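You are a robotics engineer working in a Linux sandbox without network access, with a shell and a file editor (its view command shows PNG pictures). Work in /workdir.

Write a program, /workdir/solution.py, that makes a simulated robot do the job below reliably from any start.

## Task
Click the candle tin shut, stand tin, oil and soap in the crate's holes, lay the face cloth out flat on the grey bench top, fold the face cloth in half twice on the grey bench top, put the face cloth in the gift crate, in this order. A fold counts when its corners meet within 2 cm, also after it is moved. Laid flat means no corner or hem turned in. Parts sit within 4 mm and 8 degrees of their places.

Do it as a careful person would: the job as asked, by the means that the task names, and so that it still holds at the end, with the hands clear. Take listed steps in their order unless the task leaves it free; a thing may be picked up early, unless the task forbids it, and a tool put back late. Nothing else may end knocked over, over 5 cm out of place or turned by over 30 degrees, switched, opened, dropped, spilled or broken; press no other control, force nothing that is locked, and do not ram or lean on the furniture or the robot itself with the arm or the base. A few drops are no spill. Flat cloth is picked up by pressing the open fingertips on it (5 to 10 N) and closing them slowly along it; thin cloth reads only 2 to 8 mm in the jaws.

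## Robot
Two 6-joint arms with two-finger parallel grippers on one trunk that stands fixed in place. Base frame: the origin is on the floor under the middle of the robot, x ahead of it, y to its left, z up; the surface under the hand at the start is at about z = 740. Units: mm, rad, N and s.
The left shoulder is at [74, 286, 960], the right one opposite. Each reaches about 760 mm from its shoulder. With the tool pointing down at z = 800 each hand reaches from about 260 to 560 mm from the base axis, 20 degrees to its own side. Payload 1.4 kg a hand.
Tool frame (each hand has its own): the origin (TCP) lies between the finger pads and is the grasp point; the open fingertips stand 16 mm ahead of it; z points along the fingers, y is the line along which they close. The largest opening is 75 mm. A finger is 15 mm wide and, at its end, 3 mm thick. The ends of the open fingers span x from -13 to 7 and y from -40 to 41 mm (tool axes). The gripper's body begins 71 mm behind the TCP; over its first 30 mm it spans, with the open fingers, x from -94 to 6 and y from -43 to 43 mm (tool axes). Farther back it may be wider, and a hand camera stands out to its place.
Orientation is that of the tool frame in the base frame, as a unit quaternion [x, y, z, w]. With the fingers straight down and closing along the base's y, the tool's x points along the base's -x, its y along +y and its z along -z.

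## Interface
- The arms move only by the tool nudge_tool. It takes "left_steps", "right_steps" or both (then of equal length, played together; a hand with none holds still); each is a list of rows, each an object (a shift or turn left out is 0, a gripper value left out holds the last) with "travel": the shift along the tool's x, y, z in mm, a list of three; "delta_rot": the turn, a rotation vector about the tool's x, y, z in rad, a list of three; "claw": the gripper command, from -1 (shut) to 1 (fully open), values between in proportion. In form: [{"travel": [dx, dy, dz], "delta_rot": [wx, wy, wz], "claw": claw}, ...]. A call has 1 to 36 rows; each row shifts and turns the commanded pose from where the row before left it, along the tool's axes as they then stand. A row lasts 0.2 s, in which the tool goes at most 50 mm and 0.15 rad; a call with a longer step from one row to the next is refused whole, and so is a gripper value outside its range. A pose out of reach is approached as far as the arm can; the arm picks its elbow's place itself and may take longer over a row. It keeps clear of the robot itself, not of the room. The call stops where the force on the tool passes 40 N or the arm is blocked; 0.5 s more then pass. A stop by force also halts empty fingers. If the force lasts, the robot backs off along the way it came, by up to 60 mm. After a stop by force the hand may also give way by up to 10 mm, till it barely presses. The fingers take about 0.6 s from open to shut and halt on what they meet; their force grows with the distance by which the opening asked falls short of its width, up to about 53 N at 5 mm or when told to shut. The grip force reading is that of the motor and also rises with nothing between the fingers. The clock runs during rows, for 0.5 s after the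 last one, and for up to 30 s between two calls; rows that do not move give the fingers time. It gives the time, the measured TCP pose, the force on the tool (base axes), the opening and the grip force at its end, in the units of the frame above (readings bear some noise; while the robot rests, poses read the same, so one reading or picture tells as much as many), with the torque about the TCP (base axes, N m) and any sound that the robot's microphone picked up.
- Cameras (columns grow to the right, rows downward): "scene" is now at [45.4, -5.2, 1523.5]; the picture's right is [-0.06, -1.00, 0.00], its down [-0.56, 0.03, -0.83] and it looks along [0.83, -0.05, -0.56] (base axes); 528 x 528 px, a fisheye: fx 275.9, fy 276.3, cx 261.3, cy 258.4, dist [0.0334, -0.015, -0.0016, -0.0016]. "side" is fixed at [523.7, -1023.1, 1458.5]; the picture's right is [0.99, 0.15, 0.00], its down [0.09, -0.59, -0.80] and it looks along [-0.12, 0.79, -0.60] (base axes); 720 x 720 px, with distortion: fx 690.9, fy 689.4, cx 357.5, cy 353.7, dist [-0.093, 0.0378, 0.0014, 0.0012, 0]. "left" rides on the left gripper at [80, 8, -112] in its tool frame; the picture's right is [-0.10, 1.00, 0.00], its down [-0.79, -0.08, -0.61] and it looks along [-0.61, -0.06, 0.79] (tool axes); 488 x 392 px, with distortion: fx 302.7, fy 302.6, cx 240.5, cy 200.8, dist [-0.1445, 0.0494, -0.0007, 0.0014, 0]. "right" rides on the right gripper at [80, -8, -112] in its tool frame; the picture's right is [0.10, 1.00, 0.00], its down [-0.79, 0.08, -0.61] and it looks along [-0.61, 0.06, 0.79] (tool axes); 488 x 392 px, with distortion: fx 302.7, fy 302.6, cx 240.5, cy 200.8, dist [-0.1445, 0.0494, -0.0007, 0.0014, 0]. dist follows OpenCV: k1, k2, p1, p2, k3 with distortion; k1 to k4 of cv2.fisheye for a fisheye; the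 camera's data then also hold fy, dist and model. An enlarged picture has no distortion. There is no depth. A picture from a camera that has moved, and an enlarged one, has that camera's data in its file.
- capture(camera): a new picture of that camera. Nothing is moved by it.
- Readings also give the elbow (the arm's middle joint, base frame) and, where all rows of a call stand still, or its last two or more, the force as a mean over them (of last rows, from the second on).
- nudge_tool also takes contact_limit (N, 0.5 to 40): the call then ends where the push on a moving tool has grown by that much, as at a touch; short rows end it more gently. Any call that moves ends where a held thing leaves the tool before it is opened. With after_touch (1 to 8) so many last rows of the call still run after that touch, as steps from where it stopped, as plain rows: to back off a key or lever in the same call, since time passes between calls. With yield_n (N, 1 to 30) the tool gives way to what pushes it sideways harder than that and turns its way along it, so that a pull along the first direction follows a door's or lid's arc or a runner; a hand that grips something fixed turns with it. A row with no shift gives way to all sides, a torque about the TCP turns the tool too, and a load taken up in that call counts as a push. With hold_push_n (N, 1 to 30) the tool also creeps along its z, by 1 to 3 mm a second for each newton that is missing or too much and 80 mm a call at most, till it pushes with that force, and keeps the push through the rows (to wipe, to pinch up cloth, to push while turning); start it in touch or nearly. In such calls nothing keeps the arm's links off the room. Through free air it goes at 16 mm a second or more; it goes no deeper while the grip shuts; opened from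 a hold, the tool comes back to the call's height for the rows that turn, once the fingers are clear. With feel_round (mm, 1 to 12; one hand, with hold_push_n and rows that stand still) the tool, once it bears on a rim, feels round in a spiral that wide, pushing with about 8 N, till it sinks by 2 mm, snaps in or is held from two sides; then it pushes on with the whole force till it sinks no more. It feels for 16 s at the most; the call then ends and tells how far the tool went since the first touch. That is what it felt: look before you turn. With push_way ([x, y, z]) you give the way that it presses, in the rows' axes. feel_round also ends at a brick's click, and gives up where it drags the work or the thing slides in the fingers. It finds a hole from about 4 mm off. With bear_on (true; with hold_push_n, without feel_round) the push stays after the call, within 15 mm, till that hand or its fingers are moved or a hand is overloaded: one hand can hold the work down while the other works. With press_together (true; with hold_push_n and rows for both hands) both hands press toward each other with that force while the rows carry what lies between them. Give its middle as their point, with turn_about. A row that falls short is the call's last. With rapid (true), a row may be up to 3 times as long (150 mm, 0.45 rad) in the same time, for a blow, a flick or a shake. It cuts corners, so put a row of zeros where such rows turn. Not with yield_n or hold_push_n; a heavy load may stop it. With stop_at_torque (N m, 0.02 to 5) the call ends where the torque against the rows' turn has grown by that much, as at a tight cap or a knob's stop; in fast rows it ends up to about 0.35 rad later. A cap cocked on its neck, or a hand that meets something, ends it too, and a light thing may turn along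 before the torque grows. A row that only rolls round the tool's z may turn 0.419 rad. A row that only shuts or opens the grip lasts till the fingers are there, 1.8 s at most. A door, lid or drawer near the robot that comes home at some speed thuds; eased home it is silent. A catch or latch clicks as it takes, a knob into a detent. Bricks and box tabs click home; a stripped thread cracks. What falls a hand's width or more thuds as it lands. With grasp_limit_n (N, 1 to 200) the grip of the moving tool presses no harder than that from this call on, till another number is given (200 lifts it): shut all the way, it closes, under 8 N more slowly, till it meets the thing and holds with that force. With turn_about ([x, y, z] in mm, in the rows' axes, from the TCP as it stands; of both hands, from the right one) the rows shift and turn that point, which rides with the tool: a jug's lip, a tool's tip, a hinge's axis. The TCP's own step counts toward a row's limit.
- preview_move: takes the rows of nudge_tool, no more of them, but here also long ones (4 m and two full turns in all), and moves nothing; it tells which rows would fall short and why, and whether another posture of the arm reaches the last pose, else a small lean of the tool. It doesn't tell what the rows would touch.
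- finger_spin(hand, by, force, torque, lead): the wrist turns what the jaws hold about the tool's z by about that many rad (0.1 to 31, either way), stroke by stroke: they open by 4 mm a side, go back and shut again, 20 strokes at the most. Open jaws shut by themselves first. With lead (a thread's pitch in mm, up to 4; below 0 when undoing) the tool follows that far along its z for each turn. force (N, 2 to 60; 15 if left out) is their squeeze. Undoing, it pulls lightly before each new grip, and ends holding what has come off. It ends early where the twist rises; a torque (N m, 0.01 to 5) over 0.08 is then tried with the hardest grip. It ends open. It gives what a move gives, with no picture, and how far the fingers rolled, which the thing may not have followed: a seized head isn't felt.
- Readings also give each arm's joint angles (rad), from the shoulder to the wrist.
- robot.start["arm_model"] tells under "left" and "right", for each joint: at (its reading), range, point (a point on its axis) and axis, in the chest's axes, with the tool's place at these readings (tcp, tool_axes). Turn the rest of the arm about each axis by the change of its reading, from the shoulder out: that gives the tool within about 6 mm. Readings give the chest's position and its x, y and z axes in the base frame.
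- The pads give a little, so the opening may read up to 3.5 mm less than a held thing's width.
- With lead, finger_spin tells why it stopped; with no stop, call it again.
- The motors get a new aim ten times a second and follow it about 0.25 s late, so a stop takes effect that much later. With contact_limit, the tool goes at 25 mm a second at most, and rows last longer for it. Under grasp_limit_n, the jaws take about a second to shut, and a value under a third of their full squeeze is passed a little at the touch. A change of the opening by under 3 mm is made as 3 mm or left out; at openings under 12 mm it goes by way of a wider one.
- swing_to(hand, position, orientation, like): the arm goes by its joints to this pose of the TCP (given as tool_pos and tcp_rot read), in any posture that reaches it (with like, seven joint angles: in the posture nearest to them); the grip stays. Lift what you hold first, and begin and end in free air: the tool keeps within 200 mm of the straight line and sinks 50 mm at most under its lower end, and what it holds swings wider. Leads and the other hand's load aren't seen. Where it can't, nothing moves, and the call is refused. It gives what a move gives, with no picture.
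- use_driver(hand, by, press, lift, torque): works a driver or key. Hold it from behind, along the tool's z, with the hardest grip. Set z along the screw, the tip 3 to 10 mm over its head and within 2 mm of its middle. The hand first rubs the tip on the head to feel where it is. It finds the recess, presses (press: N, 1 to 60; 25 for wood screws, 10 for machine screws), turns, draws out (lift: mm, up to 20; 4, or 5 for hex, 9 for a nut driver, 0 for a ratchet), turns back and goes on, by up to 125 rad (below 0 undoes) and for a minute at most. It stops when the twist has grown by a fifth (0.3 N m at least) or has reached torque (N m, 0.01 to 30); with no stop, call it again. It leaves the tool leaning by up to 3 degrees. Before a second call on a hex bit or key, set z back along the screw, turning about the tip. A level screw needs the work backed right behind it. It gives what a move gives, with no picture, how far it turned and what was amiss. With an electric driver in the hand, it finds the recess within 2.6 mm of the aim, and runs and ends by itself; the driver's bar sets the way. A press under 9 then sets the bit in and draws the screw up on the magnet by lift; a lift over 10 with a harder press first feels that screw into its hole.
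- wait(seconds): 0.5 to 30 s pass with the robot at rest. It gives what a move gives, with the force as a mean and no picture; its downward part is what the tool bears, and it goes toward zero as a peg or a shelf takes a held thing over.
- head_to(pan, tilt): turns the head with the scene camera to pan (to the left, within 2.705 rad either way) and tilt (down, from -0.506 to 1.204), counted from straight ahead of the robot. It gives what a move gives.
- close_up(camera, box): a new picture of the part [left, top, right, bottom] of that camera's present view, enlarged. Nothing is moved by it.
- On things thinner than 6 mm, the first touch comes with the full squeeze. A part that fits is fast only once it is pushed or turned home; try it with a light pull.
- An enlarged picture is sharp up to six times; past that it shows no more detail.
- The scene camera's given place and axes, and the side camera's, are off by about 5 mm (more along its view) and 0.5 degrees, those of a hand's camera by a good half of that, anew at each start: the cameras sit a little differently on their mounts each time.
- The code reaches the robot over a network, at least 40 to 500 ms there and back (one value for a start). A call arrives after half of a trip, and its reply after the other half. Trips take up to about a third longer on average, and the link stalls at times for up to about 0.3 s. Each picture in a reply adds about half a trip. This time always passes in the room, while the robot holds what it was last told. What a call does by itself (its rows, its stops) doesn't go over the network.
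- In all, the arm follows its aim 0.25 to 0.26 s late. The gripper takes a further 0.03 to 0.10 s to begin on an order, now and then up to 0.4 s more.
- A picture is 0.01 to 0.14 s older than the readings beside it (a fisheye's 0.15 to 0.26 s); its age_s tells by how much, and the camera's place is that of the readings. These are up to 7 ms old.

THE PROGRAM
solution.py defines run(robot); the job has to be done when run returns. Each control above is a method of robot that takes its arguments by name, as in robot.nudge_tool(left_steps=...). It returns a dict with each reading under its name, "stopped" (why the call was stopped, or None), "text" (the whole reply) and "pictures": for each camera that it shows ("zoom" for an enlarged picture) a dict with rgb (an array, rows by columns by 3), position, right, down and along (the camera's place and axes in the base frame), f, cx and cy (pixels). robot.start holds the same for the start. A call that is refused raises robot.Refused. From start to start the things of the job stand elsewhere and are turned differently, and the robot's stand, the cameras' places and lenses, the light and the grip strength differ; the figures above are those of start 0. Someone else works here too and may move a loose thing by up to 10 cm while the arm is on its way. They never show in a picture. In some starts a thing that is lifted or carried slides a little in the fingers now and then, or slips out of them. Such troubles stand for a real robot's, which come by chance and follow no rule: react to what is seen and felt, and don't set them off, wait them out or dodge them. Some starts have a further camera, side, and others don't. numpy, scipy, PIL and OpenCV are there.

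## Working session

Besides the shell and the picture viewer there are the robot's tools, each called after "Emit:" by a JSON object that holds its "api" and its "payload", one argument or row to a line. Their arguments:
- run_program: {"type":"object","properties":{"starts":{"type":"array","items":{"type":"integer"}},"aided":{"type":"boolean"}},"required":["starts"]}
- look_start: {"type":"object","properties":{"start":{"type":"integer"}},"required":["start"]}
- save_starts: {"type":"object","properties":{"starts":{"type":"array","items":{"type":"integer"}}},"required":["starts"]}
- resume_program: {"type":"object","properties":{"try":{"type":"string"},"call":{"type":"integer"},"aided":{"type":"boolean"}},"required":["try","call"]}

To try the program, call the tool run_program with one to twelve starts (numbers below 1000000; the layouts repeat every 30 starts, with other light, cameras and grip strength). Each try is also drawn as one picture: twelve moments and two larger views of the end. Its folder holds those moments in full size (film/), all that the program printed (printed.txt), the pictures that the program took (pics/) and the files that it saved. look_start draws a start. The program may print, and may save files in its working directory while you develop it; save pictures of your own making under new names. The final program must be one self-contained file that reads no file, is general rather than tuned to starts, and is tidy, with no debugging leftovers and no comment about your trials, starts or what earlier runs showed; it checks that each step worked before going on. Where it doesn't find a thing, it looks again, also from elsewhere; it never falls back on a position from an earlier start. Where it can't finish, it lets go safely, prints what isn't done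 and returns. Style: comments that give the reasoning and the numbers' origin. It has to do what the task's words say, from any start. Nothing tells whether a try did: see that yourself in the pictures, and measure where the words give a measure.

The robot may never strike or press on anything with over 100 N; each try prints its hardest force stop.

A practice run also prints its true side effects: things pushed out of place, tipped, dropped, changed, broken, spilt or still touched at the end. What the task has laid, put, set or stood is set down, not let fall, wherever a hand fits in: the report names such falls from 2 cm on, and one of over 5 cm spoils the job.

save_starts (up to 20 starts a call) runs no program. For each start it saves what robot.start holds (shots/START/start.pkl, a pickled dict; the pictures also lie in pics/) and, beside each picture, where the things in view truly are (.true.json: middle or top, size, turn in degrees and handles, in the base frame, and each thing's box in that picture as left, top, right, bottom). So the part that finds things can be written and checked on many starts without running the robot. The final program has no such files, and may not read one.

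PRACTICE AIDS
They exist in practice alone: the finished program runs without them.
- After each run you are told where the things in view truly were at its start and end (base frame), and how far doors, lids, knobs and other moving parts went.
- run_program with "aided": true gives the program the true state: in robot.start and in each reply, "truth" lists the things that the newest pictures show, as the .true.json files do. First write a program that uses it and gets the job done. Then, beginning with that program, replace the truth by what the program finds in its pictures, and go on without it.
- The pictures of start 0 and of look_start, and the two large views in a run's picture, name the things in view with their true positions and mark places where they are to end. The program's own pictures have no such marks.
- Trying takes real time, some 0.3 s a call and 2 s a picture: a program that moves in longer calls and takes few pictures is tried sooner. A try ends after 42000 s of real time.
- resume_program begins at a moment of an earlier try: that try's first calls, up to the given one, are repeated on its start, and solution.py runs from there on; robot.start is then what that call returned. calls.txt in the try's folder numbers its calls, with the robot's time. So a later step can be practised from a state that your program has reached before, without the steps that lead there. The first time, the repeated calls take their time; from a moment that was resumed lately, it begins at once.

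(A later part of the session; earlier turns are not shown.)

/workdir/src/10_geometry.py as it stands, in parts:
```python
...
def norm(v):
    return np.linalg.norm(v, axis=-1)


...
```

Emit:
{"api": "run_program", "payload": {
  "starts": [100,101,102,103,104,105,106,107,108,109,110,111],
  "aided": false
}}

```text
start 100: the program ran to its end; ended at 460 s after 252 calls; force stops 0; side effects: none; picture: runs/045_start100/film.png
truly, at the start (base frame, mm): gift crate middle [518.0, -389.0, 760.0], turned 179.0 degrees; copper candle tin middle [330.0, -218.0, 765.0], turned -5.0 degrees; bath oil bottle middle [315.0, -565.0, 778.0], turned 113.0 degrees; soap cube middle [339.0, -643.0, 757.0], turned -14.0 degrees; copper tin lid middle [299.0, -423.0, 746.0], turned -106.0 degrees; face cloth middle [427.0, -59.0, 764.0], its own corners [[431.0, 8.0, 743.0], [377.0, -69.0, 744.0], [451.0, -212.0, 743.0], [446.0, 16.0, 743.0]], 30% lying open; grey bench top top [473.0, -150.0, 740.0], turned -90.0 degrees; gift crate top [556.0, -389.0, 745.0], turned 179.0 degrees
truly, at the end (base frame, mm): gift crate middle [519.0, -389.0, 760.0], turned 179.0 degrees; copper candle tin middle [419.0, -447.0, 770.0], turned 42.0 degrees; bath oil bottle middle [420.0, -379.0, 783.0], turned 6.0 degrees; soap cube middle [422.0, -320.0, 762.0], turned -1.0 degrees; copper tin lid middle [419.0, -447.0, 791.0], turned -62.0 degrees; face cloth middle [557.0, -411.0, 759.0], its own corners [[625.0, -479.0, 762.0], [631.0, -476.0, 756.0], [616.0, -484.0, 754.0], [627.0, -471.0, 773.0]], 25% lying open; grey bench top top [473.0, -150.0, 740.0], turned -90.0 degrees; gift crate top [557.0, -389.0, 745.0], turned 179.0 degrees

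start 101: the program ran to its end; ended at 491 s after 291 calls; force stops 0; side effects: none; picture: runs/045_start101/film.png
truly, at the start (base frame, mm): gift crate middle [565.0, -396.0, 760.0], turned 24.0 degrees; copper candle tin middle [472.0, -114.0, 765.0], turned 95.0 degrees; bath oil bottle middle [405.0, -594.0, 778.0], turned 8.0 degrees; soap cube middle [331.0, -286.0, 757.0], turned -14.0 degrees; copper tin lid middle [341.0, -445.0, 746.0], turned -96.0 degrees; face cloth middle [472.0, 6.0, 766.0], its own corners [[500.0, 67.0, 747.0], [419.0, 6.0, 743.0], [455.0, -98.0, 809.0], [526.0, 77.0, 743.0]], 26% lying open; grey bench top top [523.0, -100.0, 740.0], turned -90.0 degrees; gift crate top [530.0, -411.0, 745.0], turned 24.0 degrees
truly, at the end (base frame, mm): gift crate middle [561.0, -398.0, 760.0], turned 24.0 degrees; copper candle tin middle [627.0, -304.0, 770.0], turned -20.0 degrees; bath oil bottle middle [654.0, -365.0, 783.0], turned -12.0 degrees; soap cube middle [678.0, -418.0, 762.0], turned 24.0 degrees; copper tin lid middle [627.0, -304.0, 791.0], turned -120.0 degrees; face cloth middle [534.0, -434.0, 760.0], its own corners [[623.0, -472.0, 758.0], [619.0, -474.0, 753.0], [626.0, -470.0, 748.0], [619.0, -466.0, 777.0]], 24% lying open; grey bench top top [523.0, -100.0, 740.0], turned -90.0 degrees; gift crate top [526.0, -413.0, 745.0], turned 24.0 degrees

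start 102: the program ran to its end; ended at 988 s after 430 calls; force stops 0; side effects: none; picture: runs/045_start102/film.png
truly, at the start (base frame, mm): gift crate middle [627.0, -98.0, 760.0], turned -155.0 degrees; copper candle tin middle [426.0, 204.0, 765.0], turned -79.0 degrees; bath oil bottle middle [335.0, -213.0, 778.0], turned -165.0 degrees; soap cube middle [355.0, -113.0, 757.0], turned -174.0 degrees; copper tin lid middle [371.0, 88.0, 746.0], turned 46.0 degrees; face cloth middle [500.0, 220.0, 766.0], its own corners [[536.0, 276.0, 744.0], [456.0, 228.0, 744.0], [464.0, 70.0, 743.0], [547.0, 277.0, 743.0]], 27% lying open; grey bench top top [573.0, 250.0, 740.0], turned -90.0 degrees; gift crate top [661.0, -82.0, 745.0], turned -155.0 degrees
truly, at the end (base frame, mm): gift crate middle [624.0, -99.0, 760.0], turned -155.0 degrees; copper candle tin middle [560.0, -193.0, 770.0], turned 37.0 degrees; bath oil bottle middle [532.0, -134.0, 783.0], turned 114.0 degrees; soap cube middle [508.0, -80.0, 762.0], turned 115.0 degrees; copper tin lid middle [560.0, -193.0, 791.0], turned 162.0 degrees; face cloth middle [666.0, -97.0, 760.0], its own corners [[749.0, -135.0, 768.0], [753.0, -142.0, 750.0], [752.0, -140.0, 756.0], [756.0, -140.0, 763.0]], 24% lying open; grey bench top top [573.0, 250.0, 740.0], turned -90.0 degrees; gift crate top [658.0, -83.0, 745.0], turned -155.0 degrees

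start 103: the program ran to its end; ended at 633 s after 295 calls; force stops 0; side effects: none; picture: runs/045_start103/film.png
truly, at the start (base frame, mm): gift crate middle [630.0, -238.0, 760.0], turned -126.0 degrees; copper candle tin middle [512.0, 12.0, 765.0], turned -168.0 degrees; bath oil bottle middle [343.0, -402.0, 778.0], turned -151.0 degrees; soap cube middle [373.0, -312.0, 757.0], turned 54.0 degrees; copper tin lid middle [367.0, -204.0, 746.0], turned -159.0 degrees; face cloth middle [450.0, 103.0, 767.0], its own corners [[495.0, 150.0, 743.0], [397.0, 108.0, 743.0], [387.0, -40.0, 743.0], [522.0, 148.0, 743.0]], 28% lying open; grey bench top top [573.0, 50.0, 740.0], turned -90.0 degrees; gift crate top [652.0, -208.0, 745.0], turned -126.0 degrees
truly, at the end (base frame, mm): gift crate middle [629.0, -242.0, 760.0], turned -127.0 degrees; copper candle tin middle [620.0, -357.0, 770.0], turned -161.0 degrees; bath oil bottle middle [566.0, -317.0, 783.0], turned -38.0 degrees; soap cube middle [517.0, -282.0, 762.0], turned 53.0 degrees; copper tin lid middle [620.0, -357.0, 791.0], turned -150.0 degrees; face cloth middle [637.0, -196.0, 759.0], its own corners [[545.0, -219.0, 765.0], [541.0, -204.0, 748.0], [537.0, -210.0, 754.0], [539.0, -207.0, 763.0]], 25% lying open; grey bench top top [573.0, 50.0, 740.0], turned -90.0 degrees; gift crate top [652.0, -211.0, 745.0], turned -127.0 degrees

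start 104: the program ran to its end; ended at 1099 s after 440 calls; force stops 0; side effects: none; picture: runs/045_start104/film.png
truly, at the start (base frame, mm): gift crate middle [546.0, -365.0, 760.0], turned 52.0 degrees; copper candle tin middle [310.0, -464.0, 765.0], turned 99.0 degrees; bath oil bottle middle [235.0, -594.0, 778.0], turned 110.0 degrees; soap cube middle [306.0, -574.0, 757.0], turned -134.0 degrees; copper tin lid middle [318.0, -333.0, 746.0], turned -77.0 degrees; face cloth middle [452.0, -7.0, 765.0], its own corners [[478.0, 68.0, 743.0], [410.0, -12.0, 743.0], [465.0, -144.0, 743.0], [528.0, 73.0, 744.0]], 28% lying open; grey bench top top [473.0, -100.0, 740.0], turned -90.0 degrees; gift crate top [523.0, -395.0, 745.0], turned 52.0 degrees
truly, at the end (base frame, mm): gift crate middle [545.0, -365.0, 760.0], turned 52.0 degrees; copper candle tin middle [559.0, -251.0, 770.0], turned 109.0 degrees; bath oil bottle middle [612.0, -292.0, 783.0], turned 72.0 degrees; soap cube middle [658.0, -328.0, 762.0], turned -128.0 degrees; copper tin lid middle [559.0, -251.0, 791.0], turned -71.0 degrees; face cloth middle [513.0, -413.0, 757.0], its own corners [[528.0, -507.0, 772.0], [518.0, -513.0, 764.0], [521.0, -514.0, 755.0], [511.0, -508.0, 748.0]], 27% lying open; grey bench top top [473.0, -100.0, 740.0], turned -90.0 degrees; gift crate top [522.0, -395.0, 745.0], turned 52.0 degrees

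start 105: the program ran to its end; ended at 470 s after 271 calls; force stops 0; side effects: none; picture: runs/045_start105/film.png
truly, at the start (base frame, mm): gift crate middle [551.0, -474.0, 760.0], turned -104.0 degrees; copper candle tin middle [327.0, -339.0, 765.0], turned -177.0 degrees; bath oil bottle middle [347.0, -209.0, 778.0], turned -158.0 degrees; soap cube middle [371.0, -506.0, 757.0], turned -17.0 degrees; copper tin lid middle [251.0, -457.0, 746.0], turned 169.0 degrees; face cloth middle [425.0, -146.0, 763.0], its own corners [[462.0, -83.0, 743.0], [371.0, -129.0, 743.0], [380.0, -291.0, 743.0], [519.0, -90.0, 746.0]], 32% lying open; grey bench top top [473.0, -150.0, 740.0], turned -90.0 degrees; gift crate top [560.0, -437.0, 745.0], turned -104.0 degrees
truly, at the end (base frame, mm): gift crate middle [550.0, -474.0, 760.0], turned -104.0 degrees; copper candle tin middle [585.0, -584.0, 770.0], turned 109.0 degrees; bath oil bottle middle [521.0, -567.0, 783.0], turned 128.0 degrees; soap cube middle [463.0, -554.0, 762.0], turned -104.0 degrees; copper tin lid middle [585.0, -584.0, 791.0], turned 91.0 degrees; face cloth middle [533.0, -431.0, 760.0], its own corners [[463.0, -486.0, 767.0], [452.0, -480.0, 748.0], [451.0, -488.0, 755.0], [451.0, -485.0, 761.0]], 23% lying open; grey bench top top [473.0, -150.0, 740.0], turned -90.0 degrees; gift crate top [559.0, -437.0, 745.0], turned -104.0 degrees

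start 106: the program ran to its end; ended at 611 s after 287 calls; force stops 0; side effects: none; picture: runs/045_start106/film.png
truly, at the start (base frame, mm): gift crate middle [533.0, -294.0, 760.0], turned 22.0 degrees; copper candle tin middle [471.0, 25.0, 765.0], turned 126.0 degrees; bath oil bottle middle [322.0, -259.0, 778.0], turned 42.0 degrees; soap cube middle [416.0, -113.0, 757.0], turned 97.0 degrees; copper tin lid middle [272.0, 47.0, 746.0], turned 55.0 degrees; face cloth middle [425.0, 165.0, 764.0], its own corners [[476.0, 220.0, 743.0], [376.0, 189.0, 743.0], [363.0, 30.0, 743.0], [518.0, 209.0, 745.0]], 29% lying open; grey bench top top [473.0, 50.0, 740.0], turned -90.0 degrees; gift crate top [498.0, -308.0, 745.0], turned 22.0 degrees
truly, at the end (base frame, mm): gift crate middle [532.0, -295.0, 760.0], turned 22.0 degrees; copper candle tin middle [602.0, -202.0, 770.0], turned 121.0 degrees; bath oil bottle middle [626.0, -265.0, 783.0], turned 49.0 degrees; soap cube middle [648.0, -320.0, 762.0], turned 112.0 degrees; copper tin lid middle [602.0, -202.0, 791.0], turned -29.0 degrees; face cloth middle [502.0, -327.0, 759.0], its own corners [[591.0, -368.0, 757.0], [589.0, -373.0, 749.0], [591.0, -364.0, 772.0], [588.0, -373.0, 764.0]], 25% lying open; grey bench top top [473.0, 50.0, 740.0], turned -90.0 degrees; gift crate top [497.0, -309.0, 745.0], turned 22.0 degrees

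start 107: the program ran to its end; ended at 719 s after 350 calls; force stops 0; side effects: none; picture: runs/045_start107/film.png
truly, at the start (base frame, mm): gift crate middle [605.0, -410.0, 760.0], turned 138.0 degrees; copper candle tin middle [352.0, -255.0, 765.0], turned -81.0 degrees; bath oil bottle middle [379.0, -411.0, 778.0], turned 160.0 degrees; soap cube middle [387.0, -539.0, 757.0], turned 121.0 degrees; copper tin lid middle [304.0, -355.0, 746.0], turned -66.0 degrees; face cloth middle [478.0, -40.0, 764.0], its own corners [[515.0, 13.0, 745.0], [422.0, -25.0, 743.0], [427.0, -190.0, 743.0], [546.0, 17.0, 743.0]], 31% lying open; grey bench top top [523.0, -50.0, 740.0], turned -90.0 degrees; gift crate top [633.0, -435.0, 745.0], turned 138.0 degrees
truly, at the end (base frame, mm): gift crate middle [601.0, -410.0, 760.0], turned 139.0 degrees; copper candle tin middle [487.0, -390.0, 770.0], turned 11.0 degrees; bath oil bottle middle [533.0, -341.0, 783.0], turned -107.0 degrees; soap cube middle [572.0, -296.0, 762.0], turned 49.0 degrees; copper tin lid middle [487.0, -390.0, 791.0], turned -14.0 degrees; face cloth middle [618.0, -449.0, 757.0], its own corners [[623.0, -553.0, 758.0], [620.0, -550.0, 753.0], [622.0, -550.0, 748.0], [624.0, -542.0, 769.0]], 27% lying open; grey bench top top [523.0, -50.0, 740.0], turned -90.0 degrees; gift crate top [630.0, -436.0, 745.0], turned 139.0 degrees

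start 108: the program ran to its end; ended at 1125 s after 483 calls; force stops 0; side effects: none; picture: runs/045_start108/film.png
truly, at the start (base frame, mm): gift crate middle [679.0, 15.0, 760.0], turned -157.0 degrees; copper candle tin middle [366.0, -64.0, 765.0], turned -40.0 degrees; bath oil bottle middle [419.0, 43.0, 778.0], turned -92.0 degrees; soap cube middle [741.0, -258.0, 757.0], turned 72.0 degrees; copper tin lid middle [535.0, -175.0, 746.0], turned 51.0 degrees; face cloth middle [328.0, 147.0, 765.0], its own corners [[283.0, 209.0, 743.0], [301.0, 110.0, 743.0], [450.0, 58.0, 743.0], [292.0, 223.0, 743.0]], 28% lying open; grey bench top top [441.0, 158.0, 740.0], turned -45.0 degrees; gift crate top [714.0, 30.0, 745.0], turned -157.0 degrees
truly, at the end (base frame, mm): gift crate middle [677.0, 14.0, 760.0], turned -157.0 degrees; copper candle tin middle [610.0, -79.0, 770.0], turned -18.0 degrees; bath oil bottle middle [584.0, -16.0, 783.0], turned -160.0 degrees; soap cube middle [561.0, 38.0, 762.0], turned 23.0 degrees; copper tin lid middle [610.0, -79.0, 791.0], turned 164.0 degrees; face cloth middle [717.0, 12.0, 759.0], its own corners [[805.0, -11.0, 762.0], [797.0, -37.0, 749.0], [813.0, -7.0, 751.0], [804.0, -29.0, 763.0]], 25% lying open; grey bench top top [441.0, 158.0, 740.0], turned -45.0 degrees; gift crate top [712.0, 29.0, 745.0], turned -157.0 degrees
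Stopped, as no hand can lay the cloth out from where it lies. Not done: laying the cloth flat, folding it twice and putting it in the crate

start 109: the program ran to its end; ended at 1474 s after 549 calls; force stops 0; side effects: none; picture: runs/045_start109/film.png
truly, at the start (base frame, mm): gift crate middle [550.0, 306.0, 760.0], turned -58.0 degrees; copper candle tin middle [436.0, 107.0, 765.0], turned 51.0 degrees; bath oil bottle middle [603.0, 27.0, 778.0], turned 21.0 degrees; soap cube middle [677.0, 76.0, 757.0], turned -157.0 degrees; copper tin lid middle [297.0, 261.0, 746.0], turned -59.0 degrees; face cloth middle [358.0, 343.0, 769.0], its own corners [[316.0, 403.0, 743.0], [331.0, 306.0, 743.0], [468.0, 240.0, 746.0], [380.0, 445.0, 743.0]], 24% lying open; grey bench top top [405.0, 405.0, 740.0], turned -45.0 degrees; gift crate top [530.0, 338.0, 745.0], turned -58.0 degrees
truly, at the end (base frame, mm): gift crate middle [545.0, 315.0, 760.0], turned -58.0 degrees; copper candle tin middle [648.0, 263.0, 770.0], turned 37.0 degrees; bath oil bottle middle [592.0, 228.0, 783.0], turned 1.0 degrees; soap cube middle [540.0, 197.0, 762.0], turned 122.0 degrees; copper tin lid middle [648.0, 263.0, 791.0], turned -104.0 degrees; face cloth middle [508.0, 330.0, 759.0], its own corners [[491.0, 233.0, 754.0], [483.0, 237.0, 760.0], [492.0, 241.0, 768.0], [488.0, 230.0, 748.0]], 25% lying open; grey bench top top [405.0, 405.0, 740.0], turned -45.0 degrees; gift crate top [525.0, 347.0, 745.0], turned -58.0 degrees

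start 110: the program ran to its end; ended at 580 s after 317 calls; force stops 0; side effects: none; picture: runs/045_start110/film.png
truly, at the start (base frame, mm): gift crate middle [568.0, -362.0, 760.0], turned 131.0 degrees; copper candle tin middle [314.0, -232.0, 765.0], turned 158.0 degrees; bath oil bottle middle [325.0, -374.0, 778.0], turned -140.0 degrees; soap cube middle [297.0, -540.0, 757.0], turned -130.0 degrees; copper tin lid middle [323.0, -452.0, 746.0], turned 64.0 degrees; face cloth middle [496.0, 10.0, 766.0], its own corners [[549.0, 57.0, 743.0], [449.0, 21.0, 743.0], [423.0, -127.0, 743.0], [559.0, 56.0, 743.0]], 27% lying open; grey bench top top [523.0, -100.0, 740.0], turned -90.0 degrees; gift crate top [593.0, -390.0, 745.0], turned 131.0 degrees
truly, at the end (base frame, mm): gift crate middle [569.0, -362.0, 760.0], turned 131.0 degrees; copper candle tin middle [458.0, -328.0, 770.0], turned -120.0 degrees; bath oil bottle middle [362.0, -166.0, 754.0], turned -159.0 degrees; soap cube middle [297.0, -540.0, 757.0], turned -130.0 degrees; copper tin lid middle [458.0, -328.0, 791.0], turned -75.0 degrees; face cloth middle [381.0, 166.0, 753.0], its own corners [[408.0, 271.0, 750.0], [475.0, -3.0, 743.0], [380.0, 112.0, 743.0], [329.0, 211.0, 762.0]], 42% lying open; grey bench top top [523.0, -100.0, 740.0], turned -90.0 degrees; gift crate top [594.0, -390.0, 745.0], turned 131.0 degrees
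Stopped, as the fingers met something on their way to the oil. Not done: shutting the tin and standing tin, oil and soap in the crate; laying the cloth flat, folding it twice and putting it in the crate

start 111: the program ran to its end; ended at 523 s after 300 calls; force stops 0; side effects: none; picture: runs/045_start111/film.png
truly, at the start (base frame, mm): gift crate middle [603.0, -408.0, 760.0], turned 171.0 degrees; copper candle tin middle [376.0, -200.0, 765.0], turned -94.0 degrees; bath oil bottle middle [371.0, -401.0, 778.0], turned -58.0 degrees; soap cube middle [348.0, -471.0, 757.0], turned 63.0 degrees; copper tin lid middle [379.0, -551.0, 746.0], turned 34.0 degrees; face cloth middle [527.0, 16.0, 765.0], its own corners [[554.0, 78.0, 743.0], [475.0, 19.0, 743.0], [495.0, -139.0, 743.0], [571.0, 83.0, 743.0]], 29% lying open; grey bench top top [573.0, -50.0, 740.0], turned -90.0 degrees; gift crate top [640.0, -414.0, 745.0], turned 171.0 degrees
truly, at the end (base frame, mm): gift crate middle [601.0, -407.0, 760.0], turned 171.0 degrees; copper candle tin middle [495.0, -451.0, 770.0], turned -61.0 degrees; bath oil bottle middle [505.0, -385.0, 783.0], turned -173.0 degrees; soap cube middle [515.0, -326.0, 762.0], turned -9.0 degrees; copper tin lid middle [495.0, -451.0, 791.0], turned 70.0 degrees; face cloth middle [639.0, -432.0, 758.0], its own corners [[696.0, -506.0, 767.0], [692.0, -514.0, 748.0], [696.0, -515.0, 754.0], [695.0, -516.0, 761.0]], 26% lying open; grey bench top top [573.0, -50.0, 740.0], turned -90.0 degrees; gift crate top [638.0, -413.0, 745.0], turned 171.0 degrees
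```

```bash
cd /workdir; python3 - <<'EOF'
import numpy as np
C={100:[[625,-479],[631,-476],[616,-484],[627,-471]],101:[[623,-472],[619,-474],[626,-470],[619,-466]],102:[[749,-135],[753,-142],[752,-140],[756,-140]],103:[[545,-219],[541,-204],[537,-210],[539,-207]],104:[[528,-507],[518,-513],[521,-514],[511,-508]],105:[[463,-486],[452,-480],[451,-488],[451,-485]],106:[[591,-368],[589,-373],[591,-364],[588,-373]],107:[[623,-553],[620,-550],[622,-550],[624,-542]],108:[[805,-11],[797,-37],[813,-7],[804,-29]],109:[[491,233],[483,237],[492,241],[488,230]],111:[[696,-506],[692,-514],[696,-515],[695,-516]]}
for k,c in C.items(): c=np.array(c); print(k,round(np.linalg.norm(c[:,None]-c,axis=-1).max(),1),end=' | ')
EOF
echo; ls runs/045_start110; wc -l runs/045_start110/calls.txt; head -c 900 runs/045_start110/calls.txt; echo; awk '{print substr($0,1,110)}' runs/045_start110/calls.txt | sed -n '100,175p'
```

```text
100 17.0 | 101 8.1 | 102 8.6 | 103 15.5 | 104 17.0 | 105 12.5 | 106 9.5 | 107 11.0 | 108 34.0 | 109 11.7 | 111 10.0 | 
calls.txt
film
film.png
pics
printed.txt
solution.py
317 runs/045_start110/calls.txt
1 2.3 s swing_to
2 3.7 s swing_to
3 5.3 s head_to
4 6.8 s wait
5 7.1 s capture
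6 7.8 s capture
7 8.5 s close_up
8 15.3 s nudge_tool
9 16.9 s wait
10 17.2 s capture
11 17.8 s close_up
12 20.2 s nudge_tool
13 21.7 s wait
14 22.0 s capture
15 22.5 s close_up
16 25.4 s nudge_tool
17 26.9 s wait
18 27.2 s capture
19 27.7 s close_up
20 30.4 s nudge_tool
21 31.8 s wait
22 32.2 s capture
23 32.7 s close_up
24 35.6 s nudge_tool
25 37.0 s wait
26 37.4 s capture
27 37.9 s close_up
28 42.2 s nudge_tool
29 46.4 s nudge_tool
30 47.8 s wait
31 48.1 s capture
32 48.7 s close_up
33 51.9 s nudge_tool
34 53.4 s wait
35 53.7 s capture
36 54.2 s close_up
37 56.6 s nudge_tool
38 58.0 s wait
39 58.3 s capture
40 58.9 s close_up
41 61.2 s nudge_tool
42 62.6 s wait
43 63.0 s capture
44 63.6 s close_up
45 66.3 s nudge_tool
46 67.7 s wait
47 68.0 s capture
48 68.7 s close_up
49 72.6 s nudge_tool
50 74.0 s wait
51 
100 157.4 s nudge_tool
101 158.8 s nudge_tool
102 160.7 s nudge_tool
103 162.1 s wait
104 162.5 s close_up
105 168.1 s nudge_tool
106 169.5 s wait
107 169.9 s close_up
108 170.8 s capture
109 174.2 s nudge_tool
110 175.7 s wait
111 176.0 s close_up
112 177.5 s nudge_tool
113 180.4 s nudge_tool
114 181.5 s nudge_tool
115 183.0 s nudge_tool
116 184.7 s nudge_tool
117 186.1 s wait
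118 186.4 s close_up
119 188.5 s nudge_tool
120 190.1 s nudge_tool
121 192.8 s nudge_tool
122 194.3 s wait
123 194.6 s close_up
124 195.4 s capture
125 196.0 s close_up
126 204.3 s nudge_tool
127 205.8 s wait
128 206.1 s close_up
129 207.8 s nudge_tool
130 210.8 s nudge_tool
131 211.8 s nudge_tool
132 213.5 s nudge_tool
133 215.2 s nudge_tool
134 216.7 s wait
135 217.0 s close_up
136 219.7 s nudge_tool
137 221.1 s wait
138 221.4 s close_up
139 223.7 s nudge_tool
140 226.0 s nudge_tool
141 227.5 s nudge_tool
142 229.7 s nudge_tool
143 235.6 s nudge_tool
144 237.0 s wait
145 237.4 s close_up
146 238.3 s capture
147 238.9 s close_up
148 243.1 s nudge_tool
149 244.6 s wait
150 244.9 s close_up
151 246.7 s nudge_tool
152 249.8 s nudge_tool
153 251.3 s nudge_tool
154 253.0 s nudge_tool
155 254.8 s nudge_tool
156 258.4 s nudge_tool
157 259.8 s wait
158 260.1 s close_up
159 261.0 s capture
160 261.6 s close_up
161 269.2 s nudge_tool
162 270.6 s wait
163 270.9 s close_up
164 272.7 s nudge_tool
165 275.6 s nudge_tool
166 276.7 s nudge_tool
167 278.7 s nudge_tool
168 280.2 s nudge_tool
169 281.9 s nudge_tool
170 285.4 s nudge_tool
171 286.9 s wait
172 287.2 s close_up
173 288.0 s capture
174 288.7 s close_up
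175 289.5 s capture
```

View /workdir/runs/045_start110/film.png

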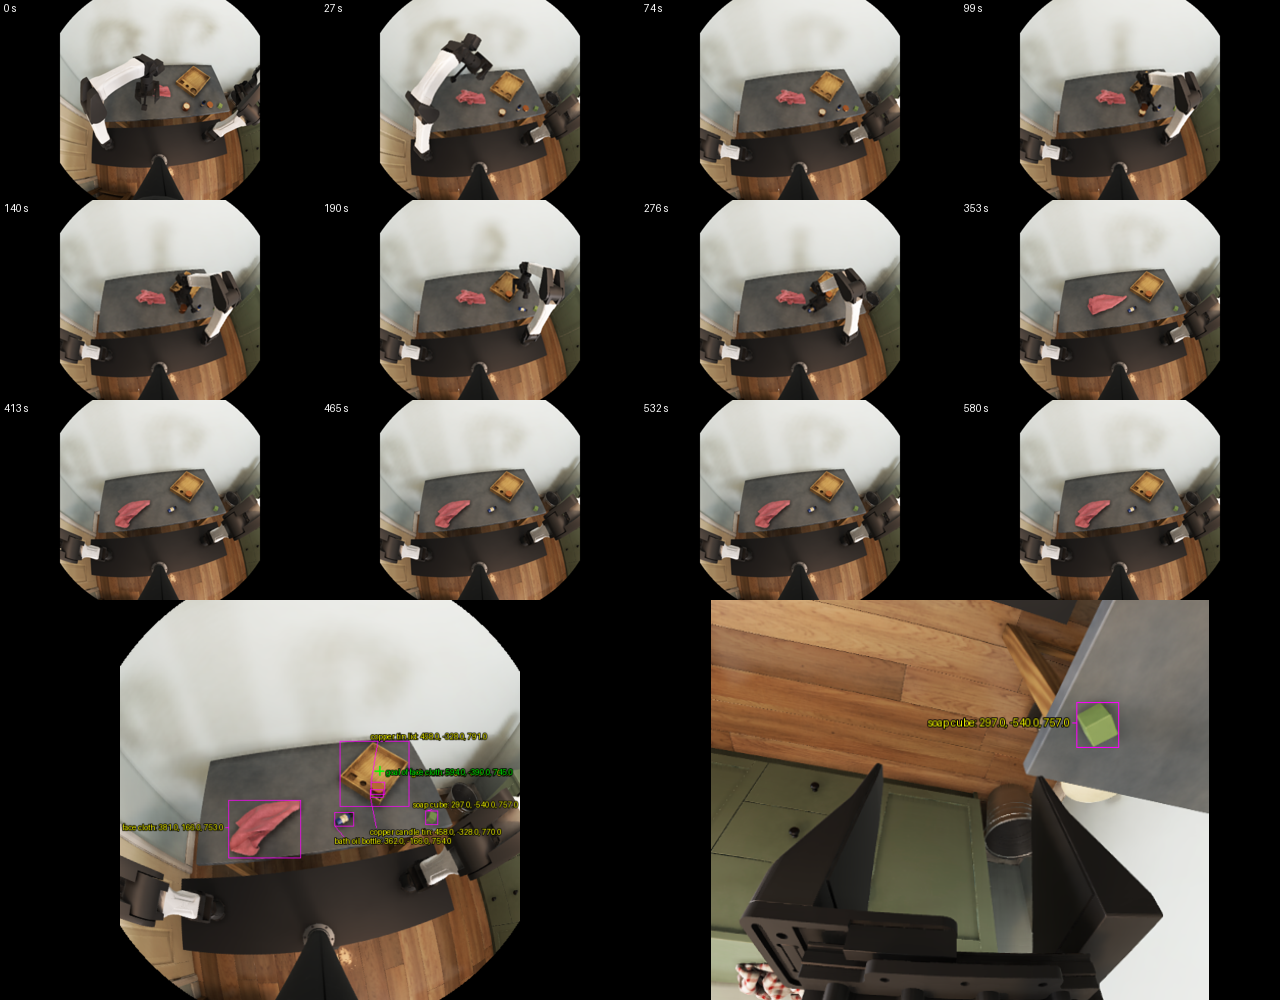

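```bash
cd /workdir; ls; ls src dev; wc -l src/*; cat runs/045_start110/printed.txt; echo ----; cat runs/045_start108/printed.txt
```

```text
dbg
dev
pics
runs
shots
solution.py
src
start0
dev:
a1.py
a2.py
a3.py
b1.py
base0.py
build.py
bx.py
c0.py
c1.py
c10.py
c11.py
c2.py
c3.py
c4.py
c5.py
c6.py
c7.py
c8.py
c9.py
cal.pkl
cal1.py
cal2.py
cm.py
common.py
cv1.py
cv2_.py
debug.py
dm.py
dry.py
e1.py
e2.py
e3.py
e4.py
e5.py
ed.py
f1.py
f2.py
f3.py
f4.py
f5.py
fit0.py
fit1.py
fit2.py
fx.py
g1.py
g10.py
g11.py
g2.py
g3.py
g4.py
g5.py
g6.py
g7.py
g8.py
g9.py
h0.py
hs.py
k1.py
k2.py
kin0.py
layouts.py
ld.py
lg.sh
locks
m1.png
m2.png
m3.png
mc.py
mock.py
mon.py
mont.py
names.py
old_folds.py
p1.py
r1.py
r2.py
s1.py
s1p.py
s2.py
s2.txt
s3.py
shape.py
sol.py
summ.py
t1.py
t2.py
t3.py
t4.py
t5.py
t6.py
t7.py
t_ik.py
top.py
try.py
util.py
v1.py
v2.py
v3.py
v4.py
v5.py
x1.py
y1.py
y2.py
y3.py
y4.py
y5.py
y6.py
y7.py
y8.py
z1.py
z2.py

src:
10_geometry.py
15_things.py
20_camera.py
30_robot.py
40_survey.py
45_finding.py
50_placing.py
52_crate.py
55_cloth_sight.py
60_cloth_moves.py
65_laying.py
70_folding.py
80_job.py
   267 src/10_geometry.py
    94 src/15_things.py
   313 src/20_camera.py
   347 src/30_robot.py
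   176 src/40_survey.py
   173 src/45_finding.py
   376 src/50_placing.py
   141 src/52_crate.py
   207 src/55_cloth_sight.py
   272 src/60_cloth_moves.py
   197 src/65_laying.py
   241 src/70_folding.py
   161 src/80_job.py
  2965 total
Stopped, as the fingers met something on their way to the oil. Not done: shutting the tin and standing tin, oil and soap in the crate; laying the cloth flat, folding it twice and putting it in the crate
----
Stopped, as no hand can lay the cloth out from where it lies. Not done: laying the cloth flat, folding it twice and putting it in the crate
```

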